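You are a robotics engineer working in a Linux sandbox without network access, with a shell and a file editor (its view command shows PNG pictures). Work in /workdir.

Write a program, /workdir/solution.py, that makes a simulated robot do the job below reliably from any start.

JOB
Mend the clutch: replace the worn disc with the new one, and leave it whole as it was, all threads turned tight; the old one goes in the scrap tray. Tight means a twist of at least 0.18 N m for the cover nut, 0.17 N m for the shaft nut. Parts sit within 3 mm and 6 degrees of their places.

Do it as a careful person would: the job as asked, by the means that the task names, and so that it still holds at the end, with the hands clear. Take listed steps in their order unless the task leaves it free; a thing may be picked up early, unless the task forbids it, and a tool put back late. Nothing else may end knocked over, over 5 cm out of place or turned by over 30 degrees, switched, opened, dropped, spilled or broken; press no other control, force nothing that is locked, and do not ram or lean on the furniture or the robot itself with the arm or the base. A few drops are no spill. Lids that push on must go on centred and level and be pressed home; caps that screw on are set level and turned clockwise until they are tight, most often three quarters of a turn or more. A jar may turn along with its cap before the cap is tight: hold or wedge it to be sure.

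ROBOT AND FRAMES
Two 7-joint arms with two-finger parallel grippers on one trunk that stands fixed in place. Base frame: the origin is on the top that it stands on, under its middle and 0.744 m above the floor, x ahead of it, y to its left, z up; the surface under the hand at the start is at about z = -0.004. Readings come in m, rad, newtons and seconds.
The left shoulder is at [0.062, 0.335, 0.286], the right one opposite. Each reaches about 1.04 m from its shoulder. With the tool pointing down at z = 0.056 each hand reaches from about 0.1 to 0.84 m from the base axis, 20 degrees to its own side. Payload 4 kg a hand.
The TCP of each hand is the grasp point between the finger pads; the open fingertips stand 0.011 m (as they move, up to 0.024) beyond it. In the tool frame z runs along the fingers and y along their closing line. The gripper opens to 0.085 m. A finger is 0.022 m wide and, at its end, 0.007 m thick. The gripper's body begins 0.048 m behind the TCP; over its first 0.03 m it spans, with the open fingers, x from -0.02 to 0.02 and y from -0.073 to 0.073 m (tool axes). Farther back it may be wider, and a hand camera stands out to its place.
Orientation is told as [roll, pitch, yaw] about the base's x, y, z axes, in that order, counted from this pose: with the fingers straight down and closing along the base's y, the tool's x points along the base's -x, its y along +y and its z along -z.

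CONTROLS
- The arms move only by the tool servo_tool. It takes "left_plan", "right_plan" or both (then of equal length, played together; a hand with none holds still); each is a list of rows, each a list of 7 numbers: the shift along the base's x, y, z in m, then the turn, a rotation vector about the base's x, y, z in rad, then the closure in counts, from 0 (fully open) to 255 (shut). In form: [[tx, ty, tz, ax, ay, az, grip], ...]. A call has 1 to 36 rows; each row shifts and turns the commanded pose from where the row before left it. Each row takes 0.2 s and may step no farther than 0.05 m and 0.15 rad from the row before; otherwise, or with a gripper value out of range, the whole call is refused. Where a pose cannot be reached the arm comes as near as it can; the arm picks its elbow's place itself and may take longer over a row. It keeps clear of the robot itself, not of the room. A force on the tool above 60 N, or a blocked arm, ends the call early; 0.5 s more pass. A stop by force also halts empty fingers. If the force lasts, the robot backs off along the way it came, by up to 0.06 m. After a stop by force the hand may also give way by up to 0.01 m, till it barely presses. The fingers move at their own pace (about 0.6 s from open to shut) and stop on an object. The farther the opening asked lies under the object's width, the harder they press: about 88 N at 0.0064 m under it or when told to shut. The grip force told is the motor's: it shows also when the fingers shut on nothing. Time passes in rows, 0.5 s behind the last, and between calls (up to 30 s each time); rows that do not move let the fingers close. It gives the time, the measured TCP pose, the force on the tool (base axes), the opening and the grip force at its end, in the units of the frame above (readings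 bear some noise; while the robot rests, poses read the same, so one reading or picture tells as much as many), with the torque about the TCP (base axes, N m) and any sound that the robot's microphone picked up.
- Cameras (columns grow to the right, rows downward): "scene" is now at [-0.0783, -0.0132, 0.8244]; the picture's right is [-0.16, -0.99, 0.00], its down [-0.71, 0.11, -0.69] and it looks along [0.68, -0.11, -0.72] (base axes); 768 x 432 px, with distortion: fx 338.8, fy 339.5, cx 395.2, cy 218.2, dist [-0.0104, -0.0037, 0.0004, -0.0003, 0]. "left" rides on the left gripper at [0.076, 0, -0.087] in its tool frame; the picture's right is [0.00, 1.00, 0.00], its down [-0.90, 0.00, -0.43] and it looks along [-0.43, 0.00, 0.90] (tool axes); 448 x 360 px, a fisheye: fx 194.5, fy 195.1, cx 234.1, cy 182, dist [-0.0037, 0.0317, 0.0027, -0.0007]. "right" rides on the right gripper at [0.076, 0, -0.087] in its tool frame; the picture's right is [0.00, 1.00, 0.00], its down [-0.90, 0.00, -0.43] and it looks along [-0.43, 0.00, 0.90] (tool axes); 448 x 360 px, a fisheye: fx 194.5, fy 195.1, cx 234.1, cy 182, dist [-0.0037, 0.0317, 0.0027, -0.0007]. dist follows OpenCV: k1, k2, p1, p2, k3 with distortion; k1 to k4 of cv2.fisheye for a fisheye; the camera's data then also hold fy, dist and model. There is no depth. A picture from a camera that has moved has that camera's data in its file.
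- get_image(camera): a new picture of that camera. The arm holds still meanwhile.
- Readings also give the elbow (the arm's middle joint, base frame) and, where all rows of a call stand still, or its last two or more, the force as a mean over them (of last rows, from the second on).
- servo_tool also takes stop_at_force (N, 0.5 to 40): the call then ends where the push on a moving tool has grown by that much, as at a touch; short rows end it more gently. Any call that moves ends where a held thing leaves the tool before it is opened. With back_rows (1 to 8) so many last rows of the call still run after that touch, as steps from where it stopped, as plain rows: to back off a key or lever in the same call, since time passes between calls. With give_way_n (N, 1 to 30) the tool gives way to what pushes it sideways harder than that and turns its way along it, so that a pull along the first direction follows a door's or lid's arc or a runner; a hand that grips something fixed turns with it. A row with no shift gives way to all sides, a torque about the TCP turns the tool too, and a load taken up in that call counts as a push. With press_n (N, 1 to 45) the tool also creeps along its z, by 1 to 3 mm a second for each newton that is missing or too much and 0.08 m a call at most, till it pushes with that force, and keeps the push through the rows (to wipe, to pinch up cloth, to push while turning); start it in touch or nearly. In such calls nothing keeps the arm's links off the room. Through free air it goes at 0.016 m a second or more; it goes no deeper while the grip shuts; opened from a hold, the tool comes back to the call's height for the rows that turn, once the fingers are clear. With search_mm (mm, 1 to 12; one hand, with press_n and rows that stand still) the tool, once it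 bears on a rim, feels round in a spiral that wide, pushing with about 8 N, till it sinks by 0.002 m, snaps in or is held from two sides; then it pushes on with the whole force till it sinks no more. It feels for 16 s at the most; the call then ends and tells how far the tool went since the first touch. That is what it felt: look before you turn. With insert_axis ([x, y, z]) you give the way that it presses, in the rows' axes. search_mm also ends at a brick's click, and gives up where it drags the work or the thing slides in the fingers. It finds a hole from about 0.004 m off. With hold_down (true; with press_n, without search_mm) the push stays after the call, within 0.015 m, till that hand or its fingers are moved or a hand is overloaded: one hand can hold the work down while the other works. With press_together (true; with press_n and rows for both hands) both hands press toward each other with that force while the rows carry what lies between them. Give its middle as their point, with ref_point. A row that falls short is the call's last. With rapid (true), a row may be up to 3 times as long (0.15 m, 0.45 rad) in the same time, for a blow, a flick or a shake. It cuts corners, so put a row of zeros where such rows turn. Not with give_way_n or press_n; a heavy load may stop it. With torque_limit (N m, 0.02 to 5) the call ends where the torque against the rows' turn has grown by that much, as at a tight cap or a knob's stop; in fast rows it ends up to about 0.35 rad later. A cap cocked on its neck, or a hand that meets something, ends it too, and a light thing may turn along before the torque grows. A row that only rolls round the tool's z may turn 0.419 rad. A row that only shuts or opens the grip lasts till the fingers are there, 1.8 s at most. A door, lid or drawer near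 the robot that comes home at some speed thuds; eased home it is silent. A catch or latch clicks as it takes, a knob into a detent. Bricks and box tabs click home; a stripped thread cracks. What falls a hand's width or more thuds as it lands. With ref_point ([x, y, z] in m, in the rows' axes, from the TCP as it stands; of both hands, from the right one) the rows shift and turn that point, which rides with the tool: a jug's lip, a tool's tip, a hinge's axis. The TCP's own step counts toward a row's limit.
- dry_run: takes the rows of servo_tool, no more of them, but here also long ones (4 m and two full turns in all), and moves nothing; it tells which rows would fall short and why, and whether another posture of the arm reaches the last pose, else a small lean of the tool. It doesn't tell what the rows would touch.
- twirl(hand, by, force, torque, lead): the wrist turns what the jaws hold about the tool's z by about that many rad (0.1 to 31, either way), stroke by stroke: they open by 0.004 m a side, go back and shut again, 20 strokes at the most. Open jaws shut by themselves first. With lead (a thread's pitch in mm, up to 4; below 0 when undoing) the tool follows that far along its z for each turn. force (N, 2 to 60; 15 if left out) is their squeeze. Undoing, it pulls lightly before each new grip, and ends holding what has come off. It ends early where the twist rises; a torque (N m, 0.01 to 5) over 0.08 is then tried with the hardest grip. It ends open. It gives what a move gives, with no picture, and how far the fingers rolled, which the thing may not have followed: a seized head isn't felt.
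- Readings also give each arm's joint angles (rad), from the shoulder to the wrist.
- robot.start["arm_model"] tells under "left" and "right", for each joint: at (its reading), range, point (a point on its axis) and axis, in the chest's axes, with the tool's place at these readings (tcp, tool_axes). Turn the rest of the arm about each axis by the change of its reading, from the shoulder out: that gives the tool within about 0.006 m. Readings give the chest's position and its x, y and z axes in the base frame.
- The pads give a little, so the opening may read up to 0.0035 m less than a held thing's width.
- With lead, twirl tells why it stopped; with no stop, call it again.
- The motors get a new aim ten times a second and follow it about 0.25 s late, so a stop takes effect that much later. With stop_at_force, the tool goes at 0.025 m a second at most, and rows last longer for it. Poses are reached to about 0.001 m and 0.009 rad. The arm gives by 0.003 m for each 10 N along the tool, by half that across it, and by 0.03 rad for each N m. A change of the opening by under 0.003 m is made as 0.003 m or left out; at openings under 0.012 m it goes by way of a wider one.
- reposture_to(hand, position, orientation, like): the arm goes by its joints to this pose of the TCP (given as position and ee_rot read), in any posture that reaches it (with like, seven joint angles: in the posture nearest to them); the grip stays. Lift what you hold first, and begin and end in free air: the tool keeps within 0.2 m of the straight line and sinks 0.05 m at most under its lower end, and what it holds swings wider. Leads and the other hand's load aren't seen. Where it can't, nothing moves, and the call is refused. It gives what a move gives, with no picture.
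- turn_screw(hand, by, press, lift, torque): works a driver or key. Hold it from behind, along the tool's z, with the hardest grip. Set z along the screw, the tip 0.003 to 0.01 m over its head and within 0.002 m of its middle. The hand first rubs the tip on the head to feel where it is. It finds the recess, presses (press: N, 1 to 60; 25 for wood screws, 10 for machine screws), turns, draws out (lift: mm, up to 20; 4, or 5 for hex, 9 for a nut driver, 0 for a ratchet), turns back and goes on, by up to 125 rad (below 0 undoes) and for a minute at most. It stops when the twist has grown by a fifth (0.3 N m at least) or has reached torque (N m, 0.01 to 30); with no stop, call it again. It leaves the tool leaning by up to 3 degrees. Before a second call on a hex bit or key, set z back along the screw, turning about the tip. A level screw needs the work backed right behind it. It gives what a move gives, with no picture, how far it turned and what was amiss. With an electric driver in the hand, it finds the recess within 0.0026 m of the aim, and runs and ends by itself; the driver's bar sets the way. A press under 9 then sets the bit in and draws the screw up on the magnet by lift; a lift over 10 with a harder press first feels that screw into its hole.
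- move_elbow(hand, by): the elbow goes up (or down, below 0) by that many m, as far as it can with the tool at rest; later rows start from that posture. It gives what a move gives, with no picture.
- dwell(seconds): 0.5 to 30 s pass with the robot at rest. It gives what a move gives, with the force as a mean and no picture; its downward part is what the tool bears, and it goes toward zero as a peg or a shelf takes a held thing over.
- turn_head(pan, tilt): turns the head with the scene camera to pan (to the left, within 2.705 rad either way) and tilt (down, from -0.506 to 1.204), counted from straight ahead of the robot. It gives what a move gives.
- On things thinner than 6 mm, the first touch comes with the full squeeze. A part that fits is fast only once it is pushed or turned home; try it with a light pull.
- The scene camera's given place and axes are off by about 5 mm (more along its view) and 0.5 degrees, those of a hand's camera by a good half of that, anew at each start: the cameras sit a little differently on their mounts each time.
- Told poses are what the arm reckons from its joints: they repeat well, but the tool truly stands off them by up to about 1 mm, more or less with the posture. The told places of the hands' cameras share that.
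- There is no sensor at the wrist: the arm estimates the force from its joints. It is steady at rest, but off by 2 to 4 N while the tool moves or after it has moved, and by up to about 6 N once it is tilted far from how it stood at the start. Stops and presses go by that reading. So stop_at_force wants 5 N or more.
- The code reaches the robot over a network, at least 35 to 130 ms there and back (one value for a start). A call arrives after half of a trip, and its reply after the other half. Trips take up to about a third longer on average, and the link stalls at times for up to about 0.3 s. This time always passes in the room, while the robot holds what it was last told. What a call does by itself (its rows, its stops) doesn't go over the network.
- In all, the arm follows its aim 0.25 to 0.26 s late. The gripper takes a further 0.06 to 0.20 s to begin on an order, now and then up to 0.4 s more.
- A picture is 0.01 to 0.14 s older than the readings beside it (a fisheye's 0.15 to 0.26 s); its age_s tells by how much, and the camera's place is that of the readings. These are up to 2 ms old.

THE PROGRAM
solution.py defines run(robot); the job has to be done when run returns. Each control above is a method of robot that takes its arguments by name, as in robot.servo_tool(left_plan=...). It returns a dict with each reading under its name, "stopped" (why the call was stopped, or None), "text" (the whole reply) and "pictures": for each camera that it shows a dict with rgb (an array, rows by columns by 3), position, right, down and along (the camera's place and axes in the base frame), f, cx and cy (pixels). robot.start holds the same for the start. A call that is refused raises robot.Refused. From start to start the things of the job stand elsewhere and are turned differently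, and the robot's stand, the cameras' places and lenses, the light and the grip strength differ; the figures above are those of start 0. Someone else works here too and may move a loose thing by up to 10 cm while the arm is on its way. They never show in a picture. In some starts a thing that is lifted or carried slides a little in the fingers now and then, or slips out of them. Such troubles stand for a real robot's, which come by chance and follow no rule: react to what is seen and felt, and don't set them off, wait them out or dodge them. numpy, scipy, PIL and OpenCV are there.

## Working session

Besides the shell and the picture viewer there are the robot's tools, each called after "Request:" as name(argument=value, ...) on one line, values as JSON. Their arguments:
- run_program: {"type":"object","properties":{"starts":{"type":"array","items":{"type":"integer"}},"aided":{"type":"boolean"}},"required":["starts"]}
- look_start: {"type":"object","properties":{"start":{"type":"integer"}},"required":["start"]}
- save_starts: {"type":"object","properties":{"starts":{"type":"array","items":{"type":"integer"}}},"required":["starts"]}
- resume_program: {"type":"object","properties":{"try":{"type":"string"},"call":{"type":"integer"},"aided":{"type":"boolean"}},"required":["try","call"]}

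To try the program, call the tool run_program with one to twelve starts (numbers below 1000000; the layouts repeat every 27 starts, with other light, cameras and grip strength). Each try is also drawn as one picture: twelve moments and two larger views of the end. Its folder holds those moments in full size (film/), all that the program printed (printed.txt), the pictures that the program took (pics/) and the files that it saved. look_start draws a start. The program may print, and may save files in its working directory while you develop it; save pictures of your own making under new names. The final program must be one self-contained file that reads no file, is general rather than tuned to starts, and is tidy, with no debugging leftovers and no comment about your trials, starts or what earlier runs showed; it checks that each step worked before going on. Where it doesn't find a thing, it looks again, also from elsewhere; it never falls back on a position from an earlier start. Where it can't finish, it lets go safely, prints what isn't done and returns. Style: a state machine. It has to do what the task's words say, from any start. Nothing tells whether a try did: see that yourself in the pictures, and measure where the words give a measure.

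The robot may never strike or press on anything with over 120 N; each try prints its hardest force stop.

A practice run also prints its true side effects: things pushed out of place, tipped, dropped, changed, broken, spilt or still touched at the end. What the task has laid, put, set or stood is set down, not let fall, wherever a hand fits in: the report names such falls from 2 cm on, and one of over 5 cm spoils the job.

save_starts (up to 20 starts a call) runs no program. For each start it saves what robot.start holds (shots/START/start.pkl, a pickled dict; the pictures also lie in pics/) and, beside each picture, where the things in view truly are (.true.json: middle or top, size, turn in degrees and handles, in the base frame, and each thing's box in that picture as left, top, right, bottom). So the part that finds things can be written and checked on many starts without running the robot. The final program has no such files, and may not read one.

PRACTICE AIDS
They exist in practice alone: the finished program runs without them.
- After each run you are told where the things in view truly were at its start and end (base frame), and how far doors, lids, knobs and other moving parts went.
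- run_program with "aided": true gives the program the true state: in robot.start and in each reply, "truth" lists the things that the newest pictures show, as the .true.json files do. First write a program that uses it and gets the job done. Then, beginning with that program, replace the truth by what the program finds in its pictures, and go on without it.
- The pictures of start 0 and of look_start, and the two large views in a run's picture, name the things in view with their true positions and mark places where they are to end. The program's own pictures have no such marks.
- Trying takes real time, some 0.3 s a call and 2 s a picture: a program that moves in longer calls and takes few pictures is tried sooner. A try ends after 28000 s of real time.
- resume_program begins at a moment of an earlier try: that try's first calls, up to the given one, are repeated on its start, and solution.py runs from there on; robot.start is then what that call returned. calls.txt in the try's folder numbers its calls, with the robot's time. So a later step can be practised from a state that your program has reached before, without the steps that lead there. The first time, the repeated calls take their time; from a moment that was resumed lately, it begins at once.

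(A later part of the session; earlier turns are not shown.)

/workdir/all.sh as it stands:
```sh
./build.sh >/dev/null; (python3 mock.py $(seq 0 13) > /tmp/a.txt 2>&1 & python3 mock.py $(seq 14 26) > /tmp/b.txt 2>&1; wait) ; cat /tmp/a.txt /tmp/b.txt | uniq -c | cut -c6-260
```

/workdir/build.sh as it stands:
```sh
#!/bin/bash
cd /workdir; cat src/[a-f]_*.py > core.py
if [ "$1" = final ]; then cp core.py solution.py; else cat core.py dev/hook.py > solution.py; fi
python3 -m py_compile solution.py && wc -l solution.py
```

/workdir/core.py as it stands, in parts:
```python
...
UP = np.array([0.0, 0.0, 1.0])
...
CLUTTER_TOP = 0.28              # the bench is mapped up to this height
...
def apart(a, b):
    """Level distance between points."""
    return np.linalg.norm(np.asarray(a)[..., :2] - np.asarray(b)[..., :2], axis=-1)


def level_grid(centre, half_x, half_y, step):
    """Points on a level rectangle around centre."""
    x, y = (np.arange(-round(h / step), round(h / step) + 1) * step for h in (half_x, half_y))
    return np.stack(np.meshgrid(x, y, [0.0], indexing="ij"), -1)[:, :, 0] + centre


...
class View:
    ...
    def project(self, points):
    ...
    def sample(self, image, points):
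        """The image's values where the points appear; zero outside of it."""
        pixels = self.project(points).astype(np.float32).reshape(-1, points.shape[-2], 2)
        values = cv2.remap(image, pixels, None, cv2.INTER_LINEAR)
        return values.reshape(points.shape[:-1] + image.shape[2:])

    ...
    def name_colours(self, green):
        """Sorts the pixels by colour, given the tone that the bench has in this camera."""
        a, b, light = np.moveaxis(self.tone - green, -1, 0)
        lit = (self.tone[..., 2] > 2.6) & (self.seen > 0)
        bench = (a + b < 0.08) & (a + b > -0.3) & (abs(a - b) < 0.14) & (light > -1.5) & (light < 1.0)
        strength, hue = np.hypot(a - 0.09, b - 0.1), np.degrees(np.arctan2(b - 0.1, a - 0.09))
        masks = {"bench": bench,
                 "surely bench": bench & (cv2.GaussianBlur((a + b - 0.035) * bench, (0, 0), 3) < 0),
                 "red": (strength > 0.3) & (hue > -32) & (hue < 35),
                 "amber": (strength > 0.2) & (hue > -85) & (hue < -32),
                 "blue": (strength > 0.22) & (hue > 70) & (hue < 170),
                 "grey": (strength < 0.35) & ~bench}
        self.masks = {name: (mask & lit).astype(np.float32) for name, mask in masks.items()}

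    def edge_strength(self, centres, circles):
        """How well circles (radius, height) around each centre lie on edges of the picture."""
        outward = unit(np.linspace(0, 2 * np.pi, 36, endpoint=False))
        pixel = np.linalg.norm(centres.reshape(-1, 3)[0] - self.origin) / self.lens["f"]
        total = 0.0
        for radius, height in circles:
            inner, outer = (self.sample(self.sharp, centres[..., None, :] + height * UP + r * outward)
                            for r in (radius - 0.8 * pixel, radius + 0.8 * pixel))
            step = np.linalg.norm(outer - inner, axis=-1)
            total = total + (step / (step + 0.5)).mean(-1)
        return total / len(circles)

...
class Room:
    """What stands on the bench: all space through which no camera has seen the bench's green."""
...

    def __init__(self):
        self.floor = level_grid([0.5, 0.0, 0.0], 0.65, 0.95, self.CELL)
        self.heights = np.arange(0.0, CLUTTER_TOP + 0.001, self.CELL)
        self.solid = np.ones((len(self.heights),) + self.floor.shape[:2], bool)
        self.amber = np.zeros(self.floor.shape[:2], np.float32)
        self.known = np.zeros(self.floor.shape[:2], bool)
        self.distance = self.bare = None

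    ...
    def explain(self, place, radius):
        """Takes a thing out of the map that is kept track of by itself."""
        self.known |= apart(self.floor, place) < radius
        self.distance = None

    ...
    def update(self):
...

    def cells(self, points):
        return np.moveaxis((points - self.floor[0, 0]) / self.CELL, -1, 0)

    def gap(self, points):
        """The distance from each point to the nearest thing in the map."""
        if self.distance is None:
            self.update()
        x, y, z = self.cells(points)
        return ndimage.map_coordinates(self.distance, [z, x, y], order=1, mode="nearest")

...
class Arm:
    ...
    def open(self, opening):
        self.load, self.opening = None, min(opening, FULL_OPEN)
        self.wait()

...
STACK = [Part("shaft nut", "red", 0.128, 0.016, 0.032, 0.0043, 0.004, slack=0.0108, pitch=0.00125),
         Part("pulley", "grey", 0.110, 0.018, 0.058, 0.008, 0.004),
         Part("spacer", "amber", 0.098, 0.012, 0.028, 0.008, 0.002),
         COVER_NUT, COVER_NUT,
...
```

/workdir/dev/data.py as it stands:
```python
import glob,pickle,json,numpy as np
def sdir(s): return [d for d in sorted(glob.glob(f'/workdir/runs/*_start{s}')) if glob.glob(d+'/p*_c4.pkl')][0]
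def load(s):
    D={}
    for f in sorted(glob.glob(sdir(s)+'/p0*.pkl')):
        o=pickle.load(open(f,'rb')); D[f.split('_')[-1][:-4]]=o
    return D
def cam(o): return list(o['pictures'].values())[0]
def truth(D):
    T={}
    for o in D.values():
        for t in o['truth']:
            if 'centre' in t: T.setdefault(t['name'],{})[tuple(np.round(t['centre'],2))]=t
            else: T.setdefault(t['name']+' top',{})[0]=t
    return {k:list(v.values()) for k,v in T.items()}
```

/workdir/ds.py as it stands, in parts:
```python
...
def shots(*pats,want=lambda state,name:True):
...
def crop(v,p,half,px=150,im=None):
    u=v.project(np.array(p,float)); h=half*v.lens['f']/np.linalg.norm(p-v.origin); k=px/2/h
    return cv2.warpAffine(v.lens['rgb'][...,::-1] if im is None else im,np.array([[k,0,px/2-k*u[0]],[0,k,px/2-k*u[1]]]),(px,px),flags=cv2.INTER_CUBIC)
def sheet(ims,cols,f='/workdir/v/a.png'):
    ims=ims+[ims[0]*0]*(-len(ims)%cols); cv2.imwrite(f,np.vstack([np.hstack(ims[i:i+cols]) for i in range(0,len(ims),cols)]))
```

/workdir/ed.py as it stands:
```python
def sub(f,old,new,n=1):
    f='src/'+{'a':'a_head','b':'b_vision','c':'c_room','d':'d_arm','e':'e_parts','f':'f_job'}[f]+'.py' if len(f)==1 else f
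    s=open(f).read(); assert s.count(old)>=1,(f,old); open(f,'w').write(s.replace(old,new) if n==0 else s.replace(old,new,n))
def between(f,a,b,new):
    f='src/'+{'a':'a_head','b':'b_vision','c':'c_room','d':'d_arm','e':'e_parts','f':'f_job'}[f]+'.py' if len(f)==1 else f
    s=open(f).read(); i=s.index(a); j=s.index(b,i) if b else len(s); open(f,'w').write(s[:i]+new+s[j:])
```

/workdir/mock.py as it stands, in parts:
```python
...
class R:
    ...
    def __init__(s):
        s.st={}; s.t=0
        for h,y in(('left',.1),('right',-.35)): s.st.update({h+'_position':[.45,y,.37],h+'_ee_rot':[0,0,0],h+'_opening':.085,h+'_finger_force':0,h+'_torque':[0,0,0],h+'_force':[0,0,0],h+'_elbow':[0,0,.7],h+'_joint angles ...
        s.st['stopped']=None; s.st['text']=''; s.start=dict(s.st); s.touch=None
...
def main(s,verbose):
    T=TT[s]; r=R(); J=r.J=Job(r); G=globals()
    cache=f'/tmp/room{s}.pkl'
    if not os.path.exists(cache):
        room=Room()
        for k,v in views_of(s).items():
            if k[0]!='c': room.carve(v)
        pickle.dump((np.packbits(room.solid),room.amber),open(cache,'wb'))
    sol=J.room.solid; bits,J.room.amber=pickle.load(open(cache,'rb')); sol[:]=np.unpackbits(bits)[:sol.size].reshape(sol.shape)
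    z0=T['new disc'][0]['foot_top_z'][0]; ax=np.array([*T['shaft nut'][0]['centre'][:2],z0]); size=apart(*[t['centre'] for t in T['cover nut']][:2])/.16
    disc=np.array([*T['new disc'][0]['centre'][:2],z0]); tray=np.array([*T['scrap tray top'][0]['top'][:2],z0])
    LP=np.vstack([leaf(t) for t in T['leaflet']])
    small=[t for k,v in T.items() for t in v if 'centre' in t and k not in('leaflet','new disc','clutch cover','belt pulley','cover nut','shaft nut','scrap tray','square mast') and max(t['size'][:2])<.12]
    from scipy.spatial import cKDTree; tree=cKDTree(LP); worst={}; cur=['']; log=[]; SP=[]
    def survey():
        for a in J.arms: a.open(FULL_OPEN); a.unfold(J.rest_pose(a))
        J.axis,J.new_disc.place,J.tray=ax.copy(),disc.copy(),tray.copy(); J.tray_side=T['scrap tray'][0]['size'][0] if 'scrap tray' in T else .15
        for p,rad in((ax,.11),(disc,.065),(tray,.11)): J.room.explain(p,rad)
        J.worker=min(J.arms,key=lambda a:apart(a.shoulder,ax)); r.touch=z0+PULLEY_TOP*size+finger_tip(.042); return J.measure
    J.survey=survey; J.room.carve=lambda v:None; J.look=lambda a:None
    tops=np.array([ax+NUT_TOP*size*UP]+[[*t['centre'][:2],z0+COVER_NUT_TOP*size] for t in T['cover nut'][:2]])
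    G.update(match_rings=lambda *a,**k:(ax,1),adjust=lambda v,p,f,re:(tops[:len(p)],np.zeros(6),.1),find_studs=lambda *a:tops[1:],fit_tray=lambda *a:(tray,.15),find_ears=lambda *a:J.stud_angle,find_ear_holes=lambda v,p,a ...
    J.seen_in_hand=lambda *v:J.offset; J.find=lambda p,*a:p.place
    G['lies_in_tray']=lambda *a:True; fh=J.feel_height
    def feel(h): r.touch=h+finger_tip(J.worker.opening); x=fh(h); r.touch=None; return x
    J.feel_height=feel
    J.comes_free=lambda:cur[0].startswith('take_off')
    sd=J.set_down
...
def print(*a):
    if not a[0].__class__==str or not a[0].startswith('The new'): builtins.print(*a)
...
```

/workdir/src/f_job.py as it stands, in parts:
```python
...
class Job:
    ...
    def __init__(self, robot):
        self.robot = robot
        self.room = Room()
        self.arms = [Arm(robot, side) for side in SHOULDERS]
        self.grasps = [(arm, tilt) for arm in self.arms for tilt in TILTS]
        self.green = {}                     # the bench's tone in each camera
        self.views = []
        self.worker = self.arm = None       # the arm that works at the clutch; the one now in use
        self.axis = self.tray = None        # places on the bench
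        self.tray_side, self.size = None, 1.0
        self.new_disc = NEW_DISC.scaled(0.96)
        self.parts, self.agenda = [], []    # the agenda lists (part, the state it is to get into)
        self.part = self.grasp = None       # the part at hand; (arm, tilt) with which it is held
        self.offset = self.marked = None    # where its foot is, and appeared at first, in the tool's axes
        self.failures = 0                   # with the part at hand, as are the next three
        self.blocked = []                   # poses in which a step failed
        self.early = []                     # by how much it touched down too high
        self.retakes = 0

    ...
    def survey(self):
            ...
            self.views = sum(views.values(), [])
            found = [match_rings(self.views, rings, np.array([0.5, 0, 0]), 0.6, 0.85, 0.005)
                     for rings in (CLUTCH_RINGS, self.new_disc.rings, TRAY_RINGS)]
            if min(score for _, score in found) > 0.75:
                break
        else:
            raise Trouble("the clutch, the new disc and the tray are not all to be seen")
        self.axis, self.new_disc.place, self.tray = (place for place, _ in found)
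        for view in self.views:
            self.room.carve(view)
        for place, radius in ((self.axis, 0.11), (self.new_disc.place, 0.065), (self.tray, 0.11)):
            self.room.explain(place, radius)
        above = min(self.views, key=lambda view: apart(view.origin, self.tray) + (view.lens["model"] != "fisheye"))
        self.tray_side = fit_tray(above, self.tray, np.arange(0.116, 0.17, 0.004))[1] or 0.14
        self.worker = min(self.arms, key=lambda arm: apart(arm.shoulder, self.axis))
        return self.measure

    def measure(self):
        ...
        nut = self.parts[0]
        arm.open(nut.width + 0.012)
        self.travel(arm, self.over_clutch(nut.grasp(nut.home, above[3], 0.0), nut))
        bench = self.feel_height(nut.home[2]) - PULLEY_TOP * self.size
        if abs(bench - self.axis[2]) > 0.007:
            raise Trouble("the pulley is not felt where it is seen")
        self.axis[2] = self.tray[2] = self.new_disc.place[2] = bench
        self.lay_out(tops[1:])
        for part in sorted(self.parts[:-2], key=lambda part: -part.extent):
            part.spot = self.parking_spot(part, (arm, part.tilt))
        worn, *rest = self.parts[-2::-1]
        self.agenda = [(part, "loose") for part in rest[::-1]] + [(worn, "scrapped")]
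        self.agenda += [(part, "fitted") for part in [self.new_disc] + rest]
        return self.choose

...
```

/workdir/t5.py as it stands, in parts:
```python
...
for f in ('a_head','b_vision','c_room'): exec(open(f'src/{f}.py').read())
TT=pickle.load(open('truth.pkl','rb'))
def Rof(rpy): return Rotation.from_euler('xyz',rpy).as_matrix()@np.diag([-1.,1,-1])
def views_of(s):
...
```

View /workdir/v/a.png

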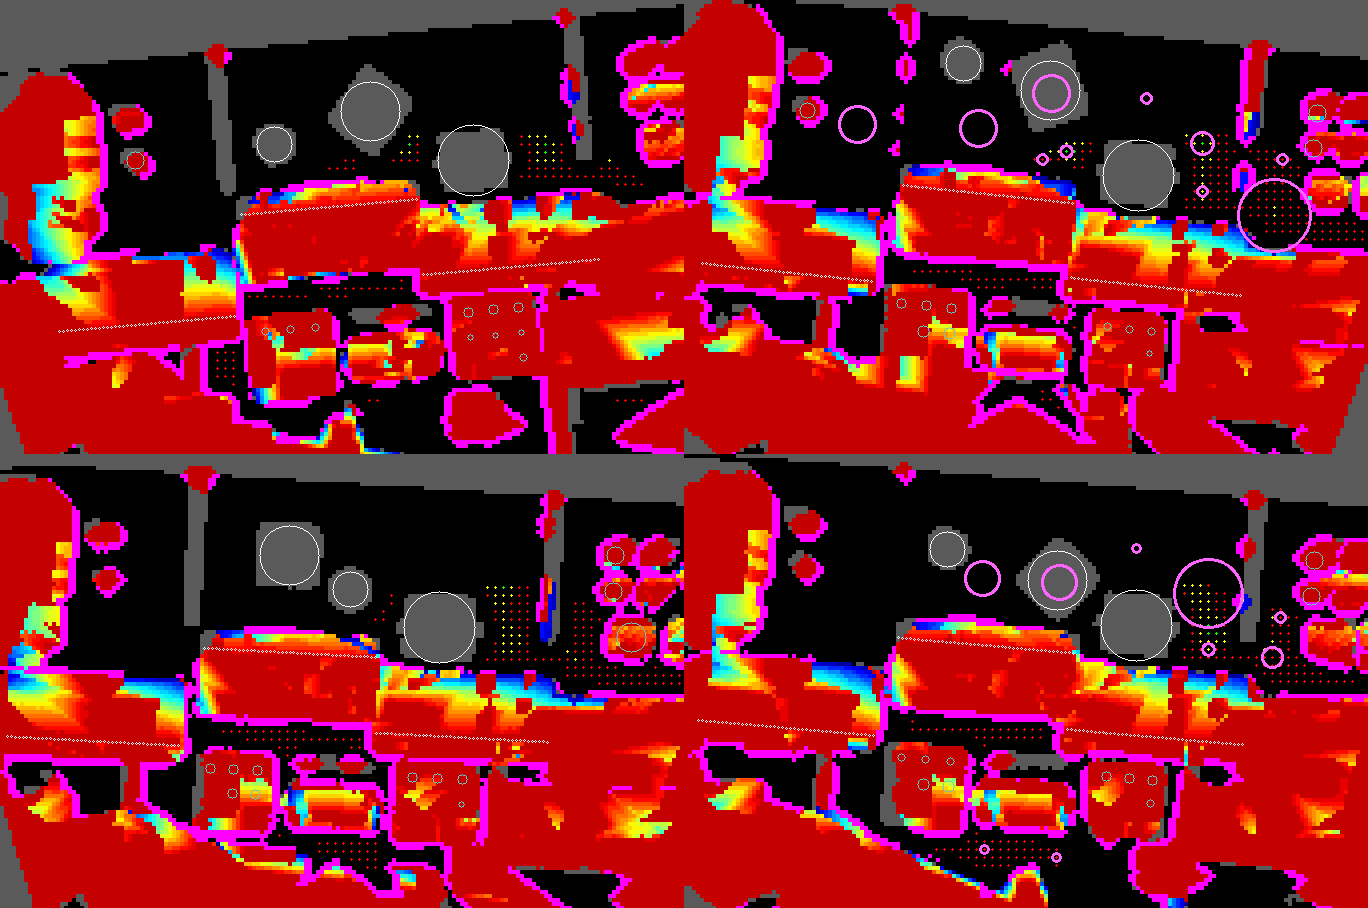

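```bash
cd /workdir && python3 - <<'E'
exec(open('ed.py').read())
between('c','    def __init__(self):\n        self.floor','    def cells','''    def __init__(self, views, known):
        """Known are the things (place, radius) that are kept track of by themselves."""
        self.floor = level_grid([0.5, 0.0, 0.0], 0.65, 0.95, self.CELL)
        heights = np.arange(0.0, CLUTTER_TOP + 0.001, self.CELL)
        solid = np.ones((len(heights),) + self.floor.shape[:2], bool)
        tape = self.floor[self.find_tape(views)]
        for view in views:
            margin = cv2.distanceTransform(view.bare_bench(tape), cv2.DIST_L2, 3)
            for layer, height in zip(solid, heights):
                points = self.floor + height * UP
                distance = np.linalg.norm(points - view.origin, axis=-1)
                layer &= (view.sample(margin, points) - 1) * distance / view.lens["f"] < 0.002 + 0.006 * distance

        green = ndimage.binary_opening(~solid[0], iterations=2)
        bench = np.zeros(green.shape, np.uint8)
        cv2.fillConvexPoly(bench, cv2.convexHull(cv2.findNonZero(green.astype(np.uint8))), 1)
        bench = ndimage.binary_erosion(bench, iterations=2)
        clutter = np.all([apart(self.floor, place) > radius for place, radius in known], axis=0)
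        footed = ndimage.binary_dilation(solid[:5].all(0) & bench & clutter, iterations=2)
        self.top = (solid * heights[:, None, None]).max(0) * (footed & clutter)
        layers = np.arange(0.0, CLUTTER_TOP + 0.15, self.CELL)[:, None, None]
        self.distance = ndimage.distance_transform_edt((layers > self.top) | (self.top == 0)) * self.CELL
        self.bare = ndimage.distance_transform_edt(~solid[0] & bench) * self.CELL

    def find_tape(self, views):
        """The cells of the lines that are taped on the bench: amber, narrow and long."""
        amber, green = (sum(view.sample(view.masks[name], self.floor) for view in views) for name in ("amber", "bench"))
        amber = amber > 1.2 + 0.3 * green
        broad = ndimage.binary_dilation(ndimage.binary_erosion(amber, np.ones((4, 4))), np.ones((9, 9)))
        strips, _ = ndimage.label(amber, np.ones((3, 3)))
        for label in np.unique(strips[broad]):
            strips[strips == label] = 0
        spreads = (np.linalg.svd(cells - cells.mean(0), compute_uv=False) for cells in [np.zeros((2, 2))])
        return strips > 0

''')
between('c','    def find_tape','    def cells','''    def find_tape(self, views):
        """The points of the lines that are taped on the bench: amber, narrow and long."""
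        amber, green = (sum(view.sample(view.masks[name], self.floor) for view in views) for name in ("amber", "bench"))
        patches, count = ndimage.label(amber > 1.2 + 0.3 * green, np.ones((3, 3)))
        tape = np.zeros((0, 3))
        for points in (self.floor[patches == label + 1] for label in range(count)):
            spread = np.linalg.svd(points - points.mean(0), compute_uv=False) / np.sqrt(len(points))
            if spread[0] > 0.025 and spread[1] < 0.009:
                tape = np.vstack([tape, points])
        return tape

''')
sub('c','tape = self.floor[self.find_tape(views)]','tape = self.find_tape(views)')
sub('c','''        if self.distance is None:
            self.update()
''','',0)
sub('b','''    def edge_strength''','''    def bare_bench(self, tape):
        """The pixels that show the bench or the tape on it."""
        taped = np.zeros_like(self.seen)
        for point, pixel in zip(tape, self.project(tape).round().astype(int).tolist()):
            cv2.circle(taped, pixel, int(0.012 * self.lens["f"] / np.linalg.norm(point - self.origin)) + 4, 1, -1)
        taped &= cv2.dilate(self.masks["amber"], np.ones((5, 5))) > 0
        return taped | (self.masks["surely bench"] > 0)

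    def edge_strength''')
between('f','        for view in self.views:\n            self.room.carve','        above = min(','''        self.room = Room(self.views, [(self.axis, 0.11), (self.new_disc.place, 0.065), (self.tray, 0.11)])
''')
sub('f','self.room = Room()','self.room = None')
between('mock.py',"    cache=f'/tmp","    z0=T[",'')
sub('mock.py',"    LP=np.vstack","""    cache=f'/tmp/room{s}.pkl'
    if not os.path.exists(cache): pickle.dump(Room([v for k,v in views_of(s).items() if k[0]!='c'],((ax,.11),(disc,.065),(tray,.11))).__dict__,open(cache,'wb'))
    J.room=Room.__new__(Room); J.room.__dict__=pickle.load(open(cache,'rb'))
    LP=np.vstack""")
sub('mock.py',"        for p,rad in((ax,.11),(disc,.065),(tray,.11)): J.room.explain(p,rad)\n","")
sub('mock.py',"J.room.carve=lambda v:None; ","")
E
rm -f /tmp/room*.pkl; M=1 bash all.sh;  python3 -c "
from ds import *
sheet([cv2.imread(f'v/m{s}.png')[:,40:-40] for s in (1,15,16,3)],2)"
```

```text
 1 0 right cpu 3 min 21 {} ['worn disR0.5@0.76,0.13']
 9 measure: there is no room to put it down
 1 Not done: nothing was taken apart
 1 1 right cpu 2 min 71 {} []
 1 2 right cpu 3 min 13 {'pick_up new disc': 12, 'park new disc': 14} ['worn disR0.5@0.78,0.06', 'new discL0.7@0.81,-0.09']
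 1 3 right cpu 5 min 13 {'pick_up new disc': 12} ['worn disR0.5@0.78,-0.08', 'new discL0.4@0.79,0.11']
 1 4 right cpu 3 min 20 {} ['worn disR0.5@0.85,-0.05']
 1 5 right cpu 6 min 13 {'park cover nut': 12} ['worn disR0.5@0.76,0.03', 'worn disR0.6@0.89,-0.09', 'new discL0.6@0.79,0.24', 'new discL0.2@0.76,0.15']
 1 6 right cpu 3 min 21 {} ['worn disR0.5@0.79,0.02', 'worn disL0.4@0.84,0.28']
 1 7 left cpu 3 min 20 {} ['coverL0.0@0.34,0.46(!11)', 'worn disL0.5@0.20,-0.01']
 1 8 right cpu 3 min 32 {} ['worn disR0.5@0.79,-0.04', 'worn disL0.4@0.85,0.15']
 1 9 right cpu 4 min 18 {} ['worn disR0.5@0.82,-0.09', 'new discL0.3@0.77,0.09']
 1 10 right cpu 4 min 22 {} ['worn disR0.5@0.82,-0.01', 'worn disL0.5@0.77,0.23', 'new discR0.6@0.88,-0.27']
 1 11 right cpu 5 min 12 {'pick_up new disc': 12} ['coverR0.0@0.62,-0.59(!1)', 'worn disR0.5@0.80,0.01', 'new discL0.6@0.76,0.20', 'new discR0.7@0.89,-0.27']
 1 12 right cpu 4 min 17 {} ['coverR0.0@0.58,-0.61(!11)', 'worn disR0.5@0.80,-0.02', 'new discL0.2@0.40,0.09']
 1 13 right cpu 4 min 23 {} ['worn disR0.5@0.78,-0.10', 'new discL0.3@0.77,0.09']
 1 14 right cpu 4 min 26 {} ['worn disR0.5@0.79,-0.04', 'worn disL0.5@0.86,0.23']
 1 15 right cpu 4 min 9 {'pick_up new disc': 8, 'park new disc': 14} ['coverR0.0@0.57,-0.62(!-8)', 'worn disR0.5@0.87,-0.06', 'new discL0.6@0.78,0.13']
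 9 measure: there is no room to put it down
 1 Not done: nothing was taken apart
 1 16 right cpu 2 min 46 {} []
 1 17 right cpu 4 min 8 {'pick_up cover nut': 7} ['worn disR0.5@0.74,-0.06']
 1 18 right cpu 7 min 5 {'take_off cover nut': 7, 'park cover nut': 5, 'pick_up cover nut': 5, 'fit cover nut': 6} ['worn disR0.5@0.75,-0.12', 'new discL0.2@0.72,0.07']
 1 19 right cpu 4 min 24 {} ['coverR0.0@0.65,-0.65(!6)', 'worn disR0.5@0.82,-0.05', 'new discL0.5@0.75,0.14']
 1 20 right cpu 2 min 23 {} ['worn disR0.5@0.82,0.02']
 1 21 left cpu 3 min 28 {} ['worn disL0.5@0.16,-0.07']
 1 22 right cpu 2 min 34 {} ['coverR0.0@0.59,-0.64(!6)', 'worn disR0.5@0.78,0.08']
 1 23 right cpu 5 min 26 {} ['worn disR0.5@0.80,0.00', 'new discL0.2@0.74,0.18']
 1 24 right cpu 2 min 37 {} ['worn disR0.5@0.74,0.16']
 1 25 right cpu 3 min 27 {} ['worn disR0.5@0.17,0.07']
 1 26 right cpu 5 min 28 {} ['worn disR0.5@0.88,-0.35', 'worn disR0.5@0.86,-0.03', 'worn disL0.5@0.83,0.15']
```

View /workdir/v/a.png

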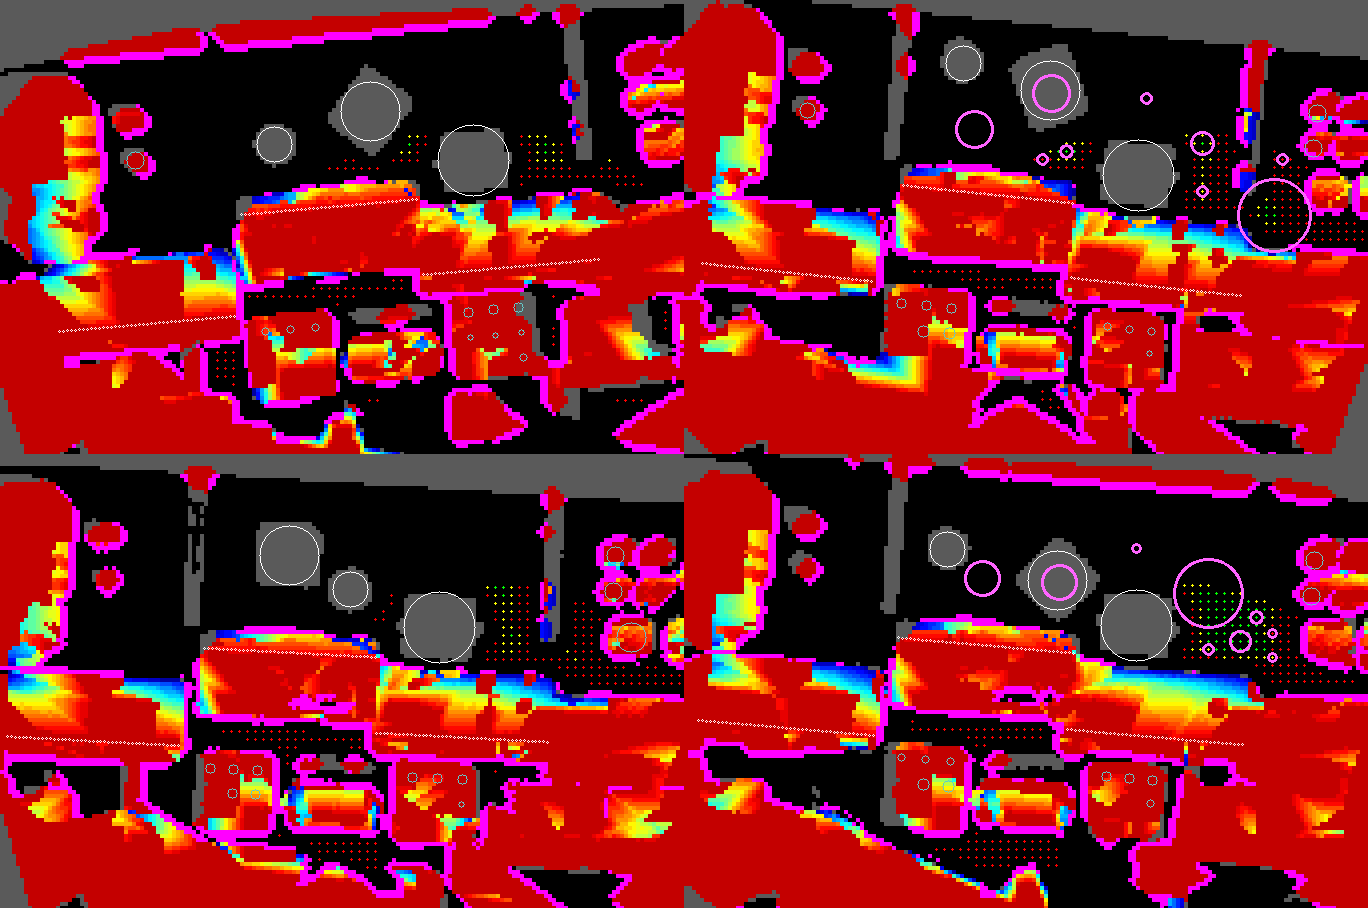

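```bash
cd /workdir && cat > t7.py <<'E'
import sys,pickle; sys.path.insert(0,'dev')
from data import load,cam
from ds import *
TT=pickle.load(open('truth.pkl','rb'))
src=open('t5.py').read(); exec(src[src.index('def Rof'):src.index('DISC=')])
ims=[]
for s in(1,15,16,3):
    V=[v for k,v in views_of(s).items() if k[0]!='c']; G=level_grid([.55,0,0],.55,.8,.004)
    a,g=(sum(v.sample(v.masks[n],G) for v in V) for n in('amber','bench'))
    im=np.dstack([g*25,a*60,a*60]).clip(0,255).astype('uint8')[::-1,::-1]
    p=np.array([.8,-.53,0]); v=min([v for v in V if v.name!='scene'],key=lambda v:np.linalg.norm(v.origin-p))
    m=(np.dstack([v.masks['surely bench'],v.masks['amber'],v.masks['amber']])*255).astype('uint8')
    h=im.shape[0]//2
    ims.append(np.hstack([im[:2*h],np.vstack([crop(v,p,.1,h),crop(v,p,.1,h,m)])]))
sheet(ims,2)
E
python3 t7.py
```

```text
(no output)
```

View /workdir/v/a.png

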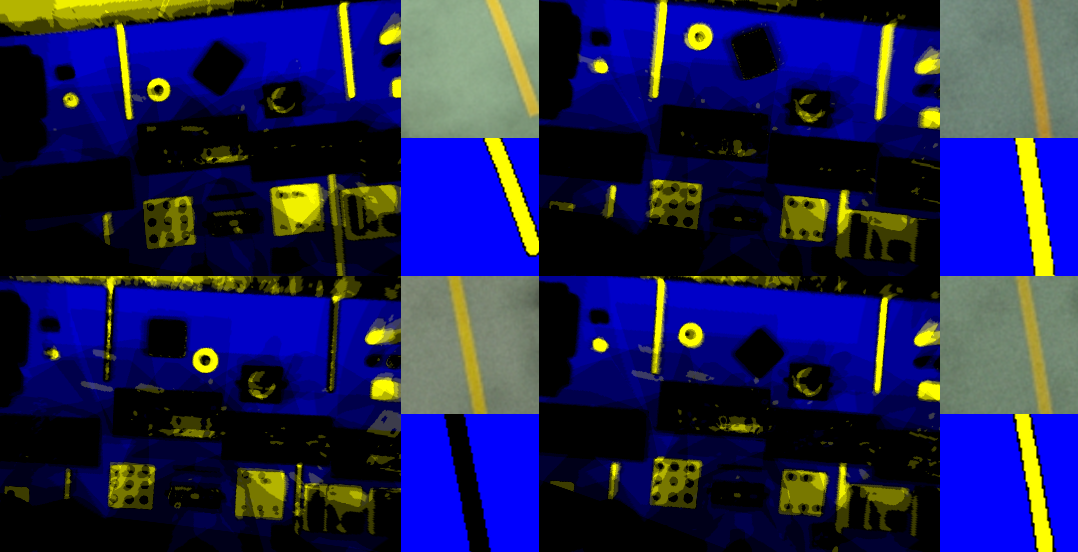

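```bash
cd /workdir && python3 - <<'E'
exec(open('ed.py').read())
between('c','    def find_tape','    def cells','''    def find_tape(self, views):
        """The points of the lines that are taped on the bench: amber, long, and green on both sides."""
        amber, green = (sum(view.sample(view.masks[name], self.floor) for view in views) for name in ("amber", "bench"))
        narrow = ndimage.binary_closing(green > 0.5, np.ones((5, 5))) & (amber > 1.2 + 0.2 * green)
        strips, _ = ndimage.label(narrow, np.ones((3, 3)))
        long = [max(side.stop - side.start for side in box) > 12 for box in ndimage.find_objects(strips)]
        return self.floor[np.array([False, *long])[strips]]

''')
sub('b','(strength > 0.2) & (hue > -85) & (hue < -32),','(strength > 0.2) & (hue > -105) & (hue < -32) & ~bench,')
E
rm -f /tmp/room*.pkl; M=1 bash all.sh | cut -c1-150;  python3 -c "
from ds import *
sheet([cv2.imread(f'v/m{s}.png')[:,40:-40] for s in (1,15,16,18)],2)"
```

```text
 1 0 right cpu 3 min 21 {} ['worn disR0.5@0.76,0.13']
 1 1 right cpu 3 min 15 {'pick_up new disc': 14} ['worn disR0.5@0.82,-0.08']
 1 2 right cpu 5 min 13 {'pick_up new disc': 12, 'park new disc': 14} ['worn disR0.5@0.78,0.06', 'new discL0.7@0.81,-0.09']
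 1 3 right cpu 6 min 13 {'pick_up new disc': 12} ['worn disR0.5@0.78,-0.08', 'new discL0.4@0.79,0.11']
 1 4 right cpu 3 min 20 {} ['worn disR0.5@0.85,-0.05']
 1 5 right cpu 7 min 11 {'park cover nut': 10} ['worn disR0.5@0.87,-0.37', 'worn disR0.6@0.89,-0.09', 'new discL0.6@0.75,0.04']
 1 6 right cpu 3 min 27 {} ['worn disR0.5@0.79,0.02', 'worn disL0.4@0.84,0.28']
 1 7 left cpu 3 min 20 {} ['worn disL0.5@0.20,-0.01']
 1 8 right cpu 4 min 37 {} ['worn disR0.5@0.77,-0.06', 'worn disL0.4@0.85,0.15']
 1 9 right cpu 5 min 15 {'pick_up cover nut': 14} ['worn disR0.5@0.82,-0.09', 'new discL0.3@0.77,0.09']
 1 10 right cpu 4 min 32 {} ['worn disR0.5@0.80,-0.05', 'worn disL0.5@0.77,0.23', 'new discR0.6@0.88,-0.27']
 1 11 right cpu 6 min 27 {} ['worn disR0.5@0.80,0.01', 'new discL0.4@0.38,0.12']
 1 12 right cpu 5 min 31 {} ['worn disR0.5@0.80,-0.02', 'new discL0.2@0.40,0.09']
 1 13 right cpu 5 min 23 {} ['worn disR0.5@0.78,-0.10', 'new discL0.3@0.77,0.09']
 1 14 right cpu 4 min 28 {} ['worn disR0.5@0.79,-0.04', 'worn disL0.5@0.86,0.23']
 1 15 right cpu 7 min 11 {'pick_up new disc': 11, 'park new disc': 14} ['worn disR0.5@0.87,-0.06', 'new discL0.6@0.78,0.13']
 1 16 right cpu 5 min -9 {'scrap worn disc': -9} ['worn disR0.5@0.86,-0.34', 'worn disR0.7@0.84,0.12']
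 1 17 right cpu 4 min 8 {'pick_up cover nut': 7} ['worn disR0.5@0.74,-0.06']
 1 18 right cpu 7 min 5 {'take_off cover nut': 7, 'park cover nut': 5, 'pick_up cover nut': 5, 'fit cover nut': 7} ['worn disR0.5@0.75,-0.12', 'new di
 1 19 right cpu 6 min 18 {} ['worn disR0.5@0.82,-0.05', 'new discL0.3@0.75,0.13']
 1 20 right cpu 2 min 22 {} ['worn disR0.5@0.82,0.02']
 1 21 left cpu 3 min 38 {} ['worn disL0.5@0.16,-0.07']
 1 22 right cpu 2 min 18 {} ['worn disR0.5@0.78,0.08']
 1 23 right cpu 6 min 12 {'pick_up cover nut': 12} ['worn disR0.5@0.80,0.00', 'new discL0.2@0.74,0.19']
 1 24 right cpu 3 min 48 {} ['worn disR0.5@0.74,0.16']
 1 25 right cpu 3 min 24 {} ['worn disR0.5@0.17,0.07']
 1 26 right cpu 6 min 24 {} ['worn disR0.5@0.88,-0.35', 'worn disR0.5@0.86,-0.03', 'worn disL0.6@0.83,0.15']
```

View /workdir/v/a.png

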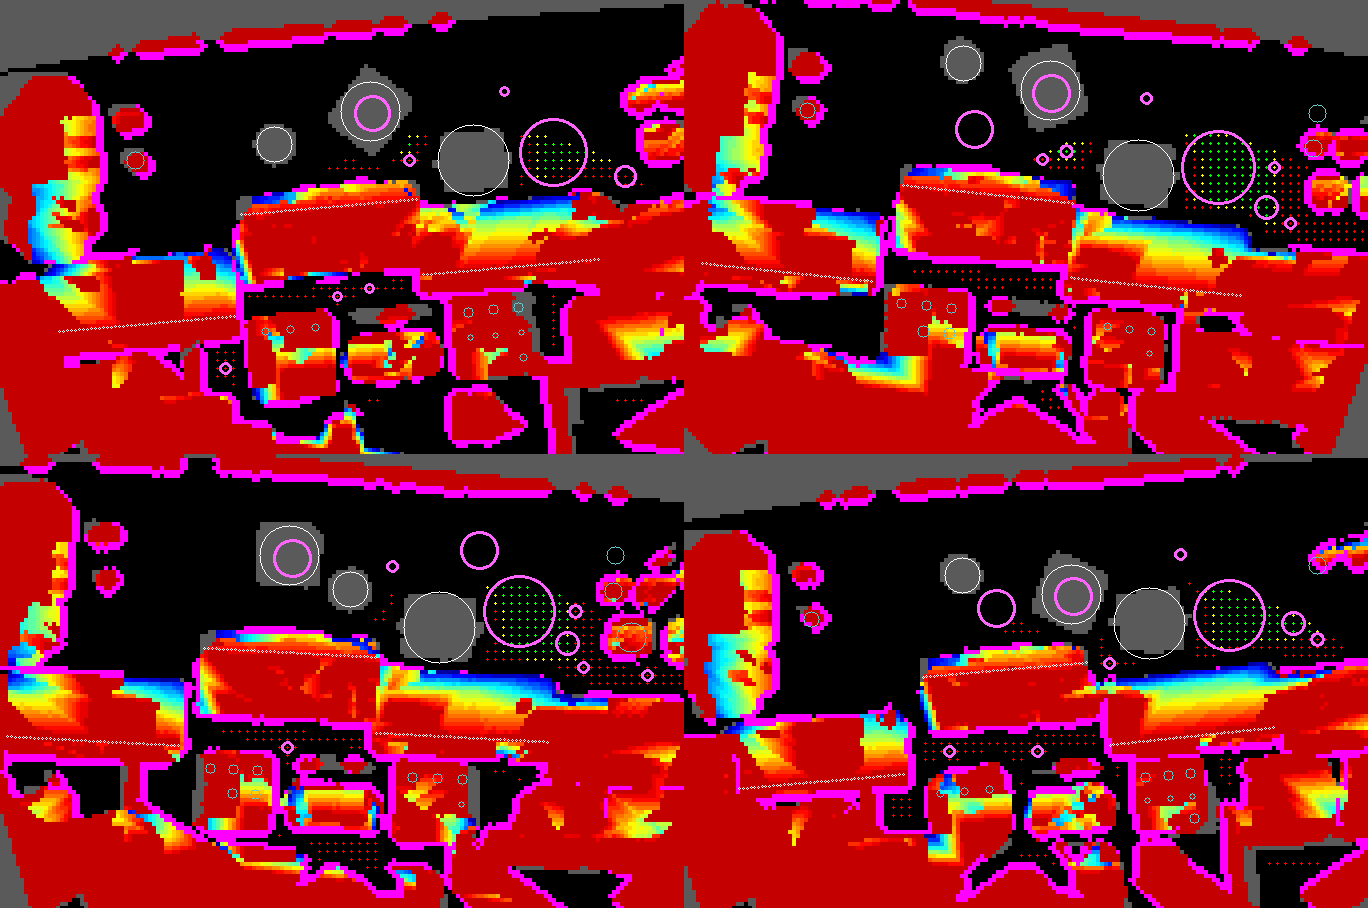

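```bash
cd /workdir && python3 - <<'E'
exec(open('ed.py').read())
sub('c','amber > 1.2 + 0.2 * green','amber > 1.2 + 1.5 * green')
sub('e','0.058, 0.008, 0.004)','0.058, 0.008, 0.004, tilt=0.3)')
sub('e','0.028, 0.008, 0.002)','0.028, 0.008, 0.002, tilt=0.3)')
sub('f','key=lambda part: -part.extent','key=lambda part: (part.tilt, -part.extent)')
E
./build.sh; cat > t8.py <<'E'
import sys,pickle; sys.path.insert(0,'dev')
from data import load,cam
from ds import *
TT=pickle.load(open('truth.pkl','rb'))
src=open('t5.py').read(); exec(src[src.index('def Rof'):src.index('DISC=')])
def tapes(V):
    r=Room.__new__(Room); r.floor=level_grid([0.5, 0.0, 0.0], 0.65, 0.95, .01); P=r.find_tape(V); m=np.zeros(r.floor.shape[:2],bool); x,y,_=r.cells(P).round().astype(int); m[x,y]=1
    L,n=ndimage.label(m,np.ones((3,3))); return ' '.join('x%.2f-%.2f y%.2f n%d;'%(p[:,0].min(),p[:,0].max(),p[:,1].mean(),len(p)) for p in(r.floor[L==i+1] for i in range(n)))
for s in range(27): print(s,tapes([v for k,v in views_of(s).items() if k[0]!='c']))
for s in(0,2,3,7,12,25): print('run',s,tapes([v for v in shots(f'016_start{s}',want=lambda s,n:s in('survey','measure')) if v.state=='survey']))
E
python3 t8.py
```

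```text
1420 solution.py
0 x0.62-1.00 y-0.59 n120; x0.66-1.05 y0.30 n110; x0.82-0.87 y-0.80 n60;
1 x0.21-0.40 y-0.53 n53; x0.63-1.00 y0.30 n112; x0.72-1.08 y-0.59 n117; x0.93-1.00 y-0.79 n63;
2 x0.14-0.35 y-0.41 n48; x0.63-1.00 y-0.57 n87; x0.69-1.08 y0.32 n113;
3 x0.23-0.35 y0.51 n27; x0.64-1.02 y-0.57 n116; x0.72-1.09 y0.33 n108;
4 x0.66-1.02 y0.36 n91; x0.67-1.04 y-0.54 n104;
5 x0.21-0.37 y-0.41 n30; x0.65-1.03 y0.40 n96; x0.68-1.05 y-0.50 n91;
6 x0.17-0.36 y-0.40 n55; x0.66-1.04 y-0.50 n108; x0.66-1.04 y0.39 n127;
7 x0.09-0.26 y-0.44 n54; x0.23-0.35 y0.46 n28; x0.62-0.98 y-0.63 n71; x0.86-1.13 y0.28 n72;
8 x0.21-0.37 y0.48 n43; x0.61-0.99 y-0.62 n113; x0.72-1.10 y0.28 n120; x0.79-0.84 y-0.83 n60;
9 x0.19-0.36 y-0.43 n48; x0.65-1.02 y0.37 n105; x0.67-1.09 y-0.52 n114;
10 x0.23-0.39 y-0.53 n52; x0.71-1.08 y-0.58 n113; x0.81-1.01 y0.32 n50; x0.91-0.97 y-0.77 n51;
11 x0.66-1.03 y-0.53 n114; x0.70-1.07 y0.36 n117; x0.86-0.90 y-0.72 n41;
12 x0.21-0.34 y0.53 n28; x0.65-1.02 y-0.54 n109; x0.70-1.08 y0.36 n100;
13 x0.20-0.32 y-0.43 n37; x0.63-1.00 y-0.56 n103; x0.67-1.04 y0.33 n96;
14 x0.18-0.36 y-0.42 n51; x0.64-1.01 y-0.55 n103; x0.67-1.04 y0.34 n80; x0.82-0.89 y-0.74 n52;
15 x0.63-1.00 y-0.57 n93; x0.72-1.10 y0.32 n105; x0.82-0.86 y-0.77 n39;
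16 x0.18-0.35 y-0.39 n55; x0.64-1.01 y-0.53 n119; x0.69-1.08 y0.36 n124;
17 x0.31-0.43 y-0.49 n20; x0.64-1.01 y0.35 n79; x0.73-1.09 y-0.54 n70;
18 x0.23-0.35 y-0.52 n29; x0.62-1.02 y0.33 n107; x0.70-1.09 y-0.57 n59;
19 x0.21-0.38 y-0.49 n43; x0.65-1.02 y0.32 n79; x0.69-1.06 y-0.57 n112; x0.90-0.96 y-0.77 n52;
20 x0.22-0.34 y-0.45 n26; x0.64-1.02 y-0.57 n127; x0.66-1.04 y0.32 n121; x0.84-0.89 y-0.79 n61;
21 x-0.08-0.29 y-0.20 n95; x0.16-0.35 y0.69 n41; x0.64-1.13 y-0.39 n151; x0.86-1.13 y0.52 n56;
22 x0.65-1.03 y-0.56 n118; x0.66-1.04 y0.34 n79;
23 x0.19-0.36 y-0.41 n58; x0.64-1.01 y-0.54 n117; x0.68-1.06 y0.35 n117;
24 x0.63-1.01 y0.30 n104; x0.69-1.06 y-0.59 n131; x0.90-0.97 y-0.80 n60;
25 x0.12-0.34 y-0.37 n66; x0.62-1.12 y0.50 n183; x0.72-1.13 y-0.43 n112;
26 x0.63-1.00 y0.32 n106; x0.69-1.06 y-0.57 n114; x0.90-0.97 y-0.77 n65;
run 0 x0.01-0.29 y0.46 n88; x0.20-0.32 y-0.46 n27; x0.62-0.99 y-0.59 n131; x0.66-1.05 y0.30 n113; x0.81-0.88 y-0.80 n72;
run 2 x-0.05-0.33 y0.51 n105; x0.10-0.35 y-0.41 n61; x0.47-0.52 y0.01 n64; x0.63-1.00 y-0.57 n102; x0.70-1.07 y0.32 n112; x0.81-0.86 y-0.77 n66; x1.04-1.11 y-0.04 n59; x1.09-1.10 y0.57 n19;
run 3 x-0.07-0.35 y0.52 n127; x0.64-1.01 y-0.56 n125; x0.72-1.09 y0.33 n114; x0.83-0.88 y-0.77 n56;
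run 7 x-0.02-0.35 y0.48 n113; x0.08-0.26 y-0.43 n52; x0.62-1.10 y-0.64 n152; x0.72-0.84 y0.53 n44; x0.75-0.77 y0.75 n20; x0.86-1.13 y0.28 n80;
run 12 x-0.07-0.34 y0.53 n116; x0.65-1.02 y-0.54 n112; x0.70-1.08 y0.36 n108;
run 25 x-0.05-0.25 y0.54 n107; x0.12-0.34 y-0.37 n66; x0.56-1.13 y0.49 n214; x0.66-0.66 y-0.17 n13; x0.72-1.13 y-0.43 n148;
```

```bash
cd /workdir && python3 - <<'E'
exec(open('ed.py').read())
sub('c','for side in box) > 12','for side in box) > 24')
sub('c','''        amber, green = (sum(view.sample(view.masks[name], self.floor) for view in views) for name in ("amber", "bench"))
''','''        amber, green = (sum(view.sample(view.masks[colour], self.floor) for view in views)
                        for colour in ("amber", "surely bench"))
''')
E
./build.sh; python3 t8.py | sed 's/ n[0-9]*//g' | tr '\n' '|' | sed 's/0\././g'; echo; rm -f /tmp/room*.pkl; M=1 bash all.sh | cut -c1-150;  python3 -c "
from ds import *
sheet([cv2.imread(f'v/m{s}.png')[:,40:-40] for s in (1,5,16,18)],2)"
```

```text
1421 solution.py
0 x.62-1.00 y-.59; x.66-1.03 y.30;|1 x.63-1.00 y.30; x.72-1.08 y-.59;|2 x.63-1.00 y-.57; x.69-1.07 y.32;|3 x.64-1.02 y-.57; x.72-1.09 y.33;|4 x.66-1.02 y.36; x.67-1.04 y-.54;|5 x.65-1.03 y.40; x.68-1.05 y-.50;|6 x.66-1.04 y-.50; x.66-1.04 y.39;|7 x.62-.98 y-.63; x.86-1.13 y.28;|8 x.61-.99 y-.62; x.72-1.10 y.28;|9 x.65-1.02 y.37; x.67-1.05 y-.52;|10 x.71-1.08 y-.58;|11 x.66-1.03 y-.53; x.70-1.07 y.36;|12 x.65-1.02 y-.54; x.70-1.08 y.36;|13 x.63-1.00 y-.56; x.67-1.05 y.33;|14 x.64-1.01 y-.55;|15 x.63-1.00 y-.57; x.72-1.10 y.32;|16 x.64-1.01 y-.53; x.69-1.08 y.36;|17 x.64-1.01 y.35; x.73-1.09 y-.55;|18 x.62-1.02 y.33; x.70-1.09 y-.57;|19 x.65-1.01 y.32; x.69-1.06 y-.57;|20 x.64-1.01 y-.57; x.66-1.04 y.32;|21 x-.08-.29 y-.20; x.64-1.12 y-.39; x.86-1.13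 y.52;|22 x.65-1.03 y-.56; x.66-1.04 y.34;|23 x.64-1.01 y-.54; x.68-1.06 y.35;|24 x.63-1.00 y.30; x.69-1.06 y-.59;|25 x.62-1.12 y.50; x.72-1.13 y-.43;|26 x.63-1.00 y.32; x.69-1.06 y-.57;|run 0 x.01-.29 y.46; x.62-.99 y-.59; x.66-1.01 y.30;|run 2 x-.05-.33 y.51; x.10-.35 y-.41; x.63-1.00 y-.57; x.70-1.07 y.32;|run 3 x-.07-.35 y.52; x.64-1.01 y-.56; x.72-1.09 y.33;|run 7 x-.02-.35 y.48; x.62-1.10 y-.64; x.86-1.13 y.28;|run 12 x-.07-.34 y.53; x.65-1.02 y-.54; x.70-1.08 y.36;|run 25 x-.05-.25 y.54; x.56-1.12 y.49; x.72-1.13 y-.43;|
 1 0 right cpu 3 min 21 {} ['worn disR0.5@0.76,0.13']
 1 1 right cpu 3 min 15 {'pick_up new disc': 14} ['worn disR0.5@0.82,-0.08']
 1 2 right cpu 5 min 1 {'pick_up new disc': 10, 'park new disc': 1} ['worn disR0.5@0.78,0.06', 'new discL0.8@0.87,-0.08']
 1 3 right cpu 6 min 13 {'pick_up new disc': 12} ['worn disR0.5@0.78,-0.08', 'new discL0.4@0.79,0.11']
 1 4 right cpu 3 min 20 {} ['worn disR0.5@0.85,-0.05']
 1 5 right cpu 6 min 26 {} ['worn disR0.5@0.87,-0.44', 'worn disR0.6@0.89,-0.09', 'new discL0.6@0.79,0.08']
 1 6 right cpu 3 min 30 {} ['worn disR0.5@0.79,0.02', 'worn disL0.4@0.84,0.28']
 1 7 left cpu 3 min 20 {} ['worn disL0.5@0.20,-0.01']
 1 8 right cpu 4 min 37 {} ['worn disR0.5@0.77,-0.06', 'worn disL0.4@0.85,0.15']
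 1 9 right cpu 5 min 23 {} ['worn disR0.5@0.82,-0.09', 'new discL0.3@0.77,0.09']
 1 10 right cpu 4 min 29 {} ['worn disR0.5@0.80,-0.05', 'worn disL0.5@0.77,0.23', 'new discR0.7@0.84,-0.62']
 1 11 right cpu 6 min 46 {} ['worn disR0.5@0.80,0.01', 'new discL0.4@0.38,0.12']
 1 12 right cpu 5 min 31 {} ['worn disR0.5@0.80,-0.02', 'new discL0.2@0.40,0.09']
 1 13 right cpu 5 min 23 {} ['worn disR0.5@0.78,-0.10', 'new discL0.3@0.77,0.09']
 1 14 right cpu 4 min 28 {} ['worn disR0.5@0.81,-0.02', 'worn disL0.5@0.86,0.23']
 1 15 right cpu 6 min 11 {'pick_up new disc': 11, 'park new disc': 14} ['worn disR0.5@0.87,-0.06', 'new discL0.6@0.78,0.13']
 1 16 right cpu 5 min -9 {'scrap worn disc': -9} ['worn disR0.5@0.88,-0.42', 'worn disR0.7@0.84,0.12']
 1 17 right cpu 4 min 26 {} ['worn disR0.5@0.74,-0.06']
 1 18 right cpu 6 min 27 {} ['worn disR0.5@0.75,-0.12', 'new discL0.2@0.72,0.07']
 1 19 right cpu 5 min 34 {} ['worn disR0.5@0.82,-0.05', 'new discL0.3@0.75,0.13']
 1 20 right cpu 2 min 22 {} ['worn disR0.5@0.82,0.02']
 1 21 left cpu 3 min 38 {} ['worn disL0.5@0.16,-0.07']
 1 22 right cpu 2 min 38 {} ['worn disR0.5@0.78,0.08']
 1 23 right cpu 6 min 26 {} ['worn disR0.5@0.80,0.00', 'new discL0.2@0.74,0.19']
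 1 24 right cpu 2 min 34 {} ['worn disR0.5@0.74,0.16']
 1 25 right cpu 3 min 27 {} ['worn disR0.5@0.17,0.07']
 1 26 right cpu 6 min 38 {} ['worn disR0.5@0.86,-0.51', 'worn disR0.5@0.86,-0.03', 'worn disL0.6@0.83,0.15']
```

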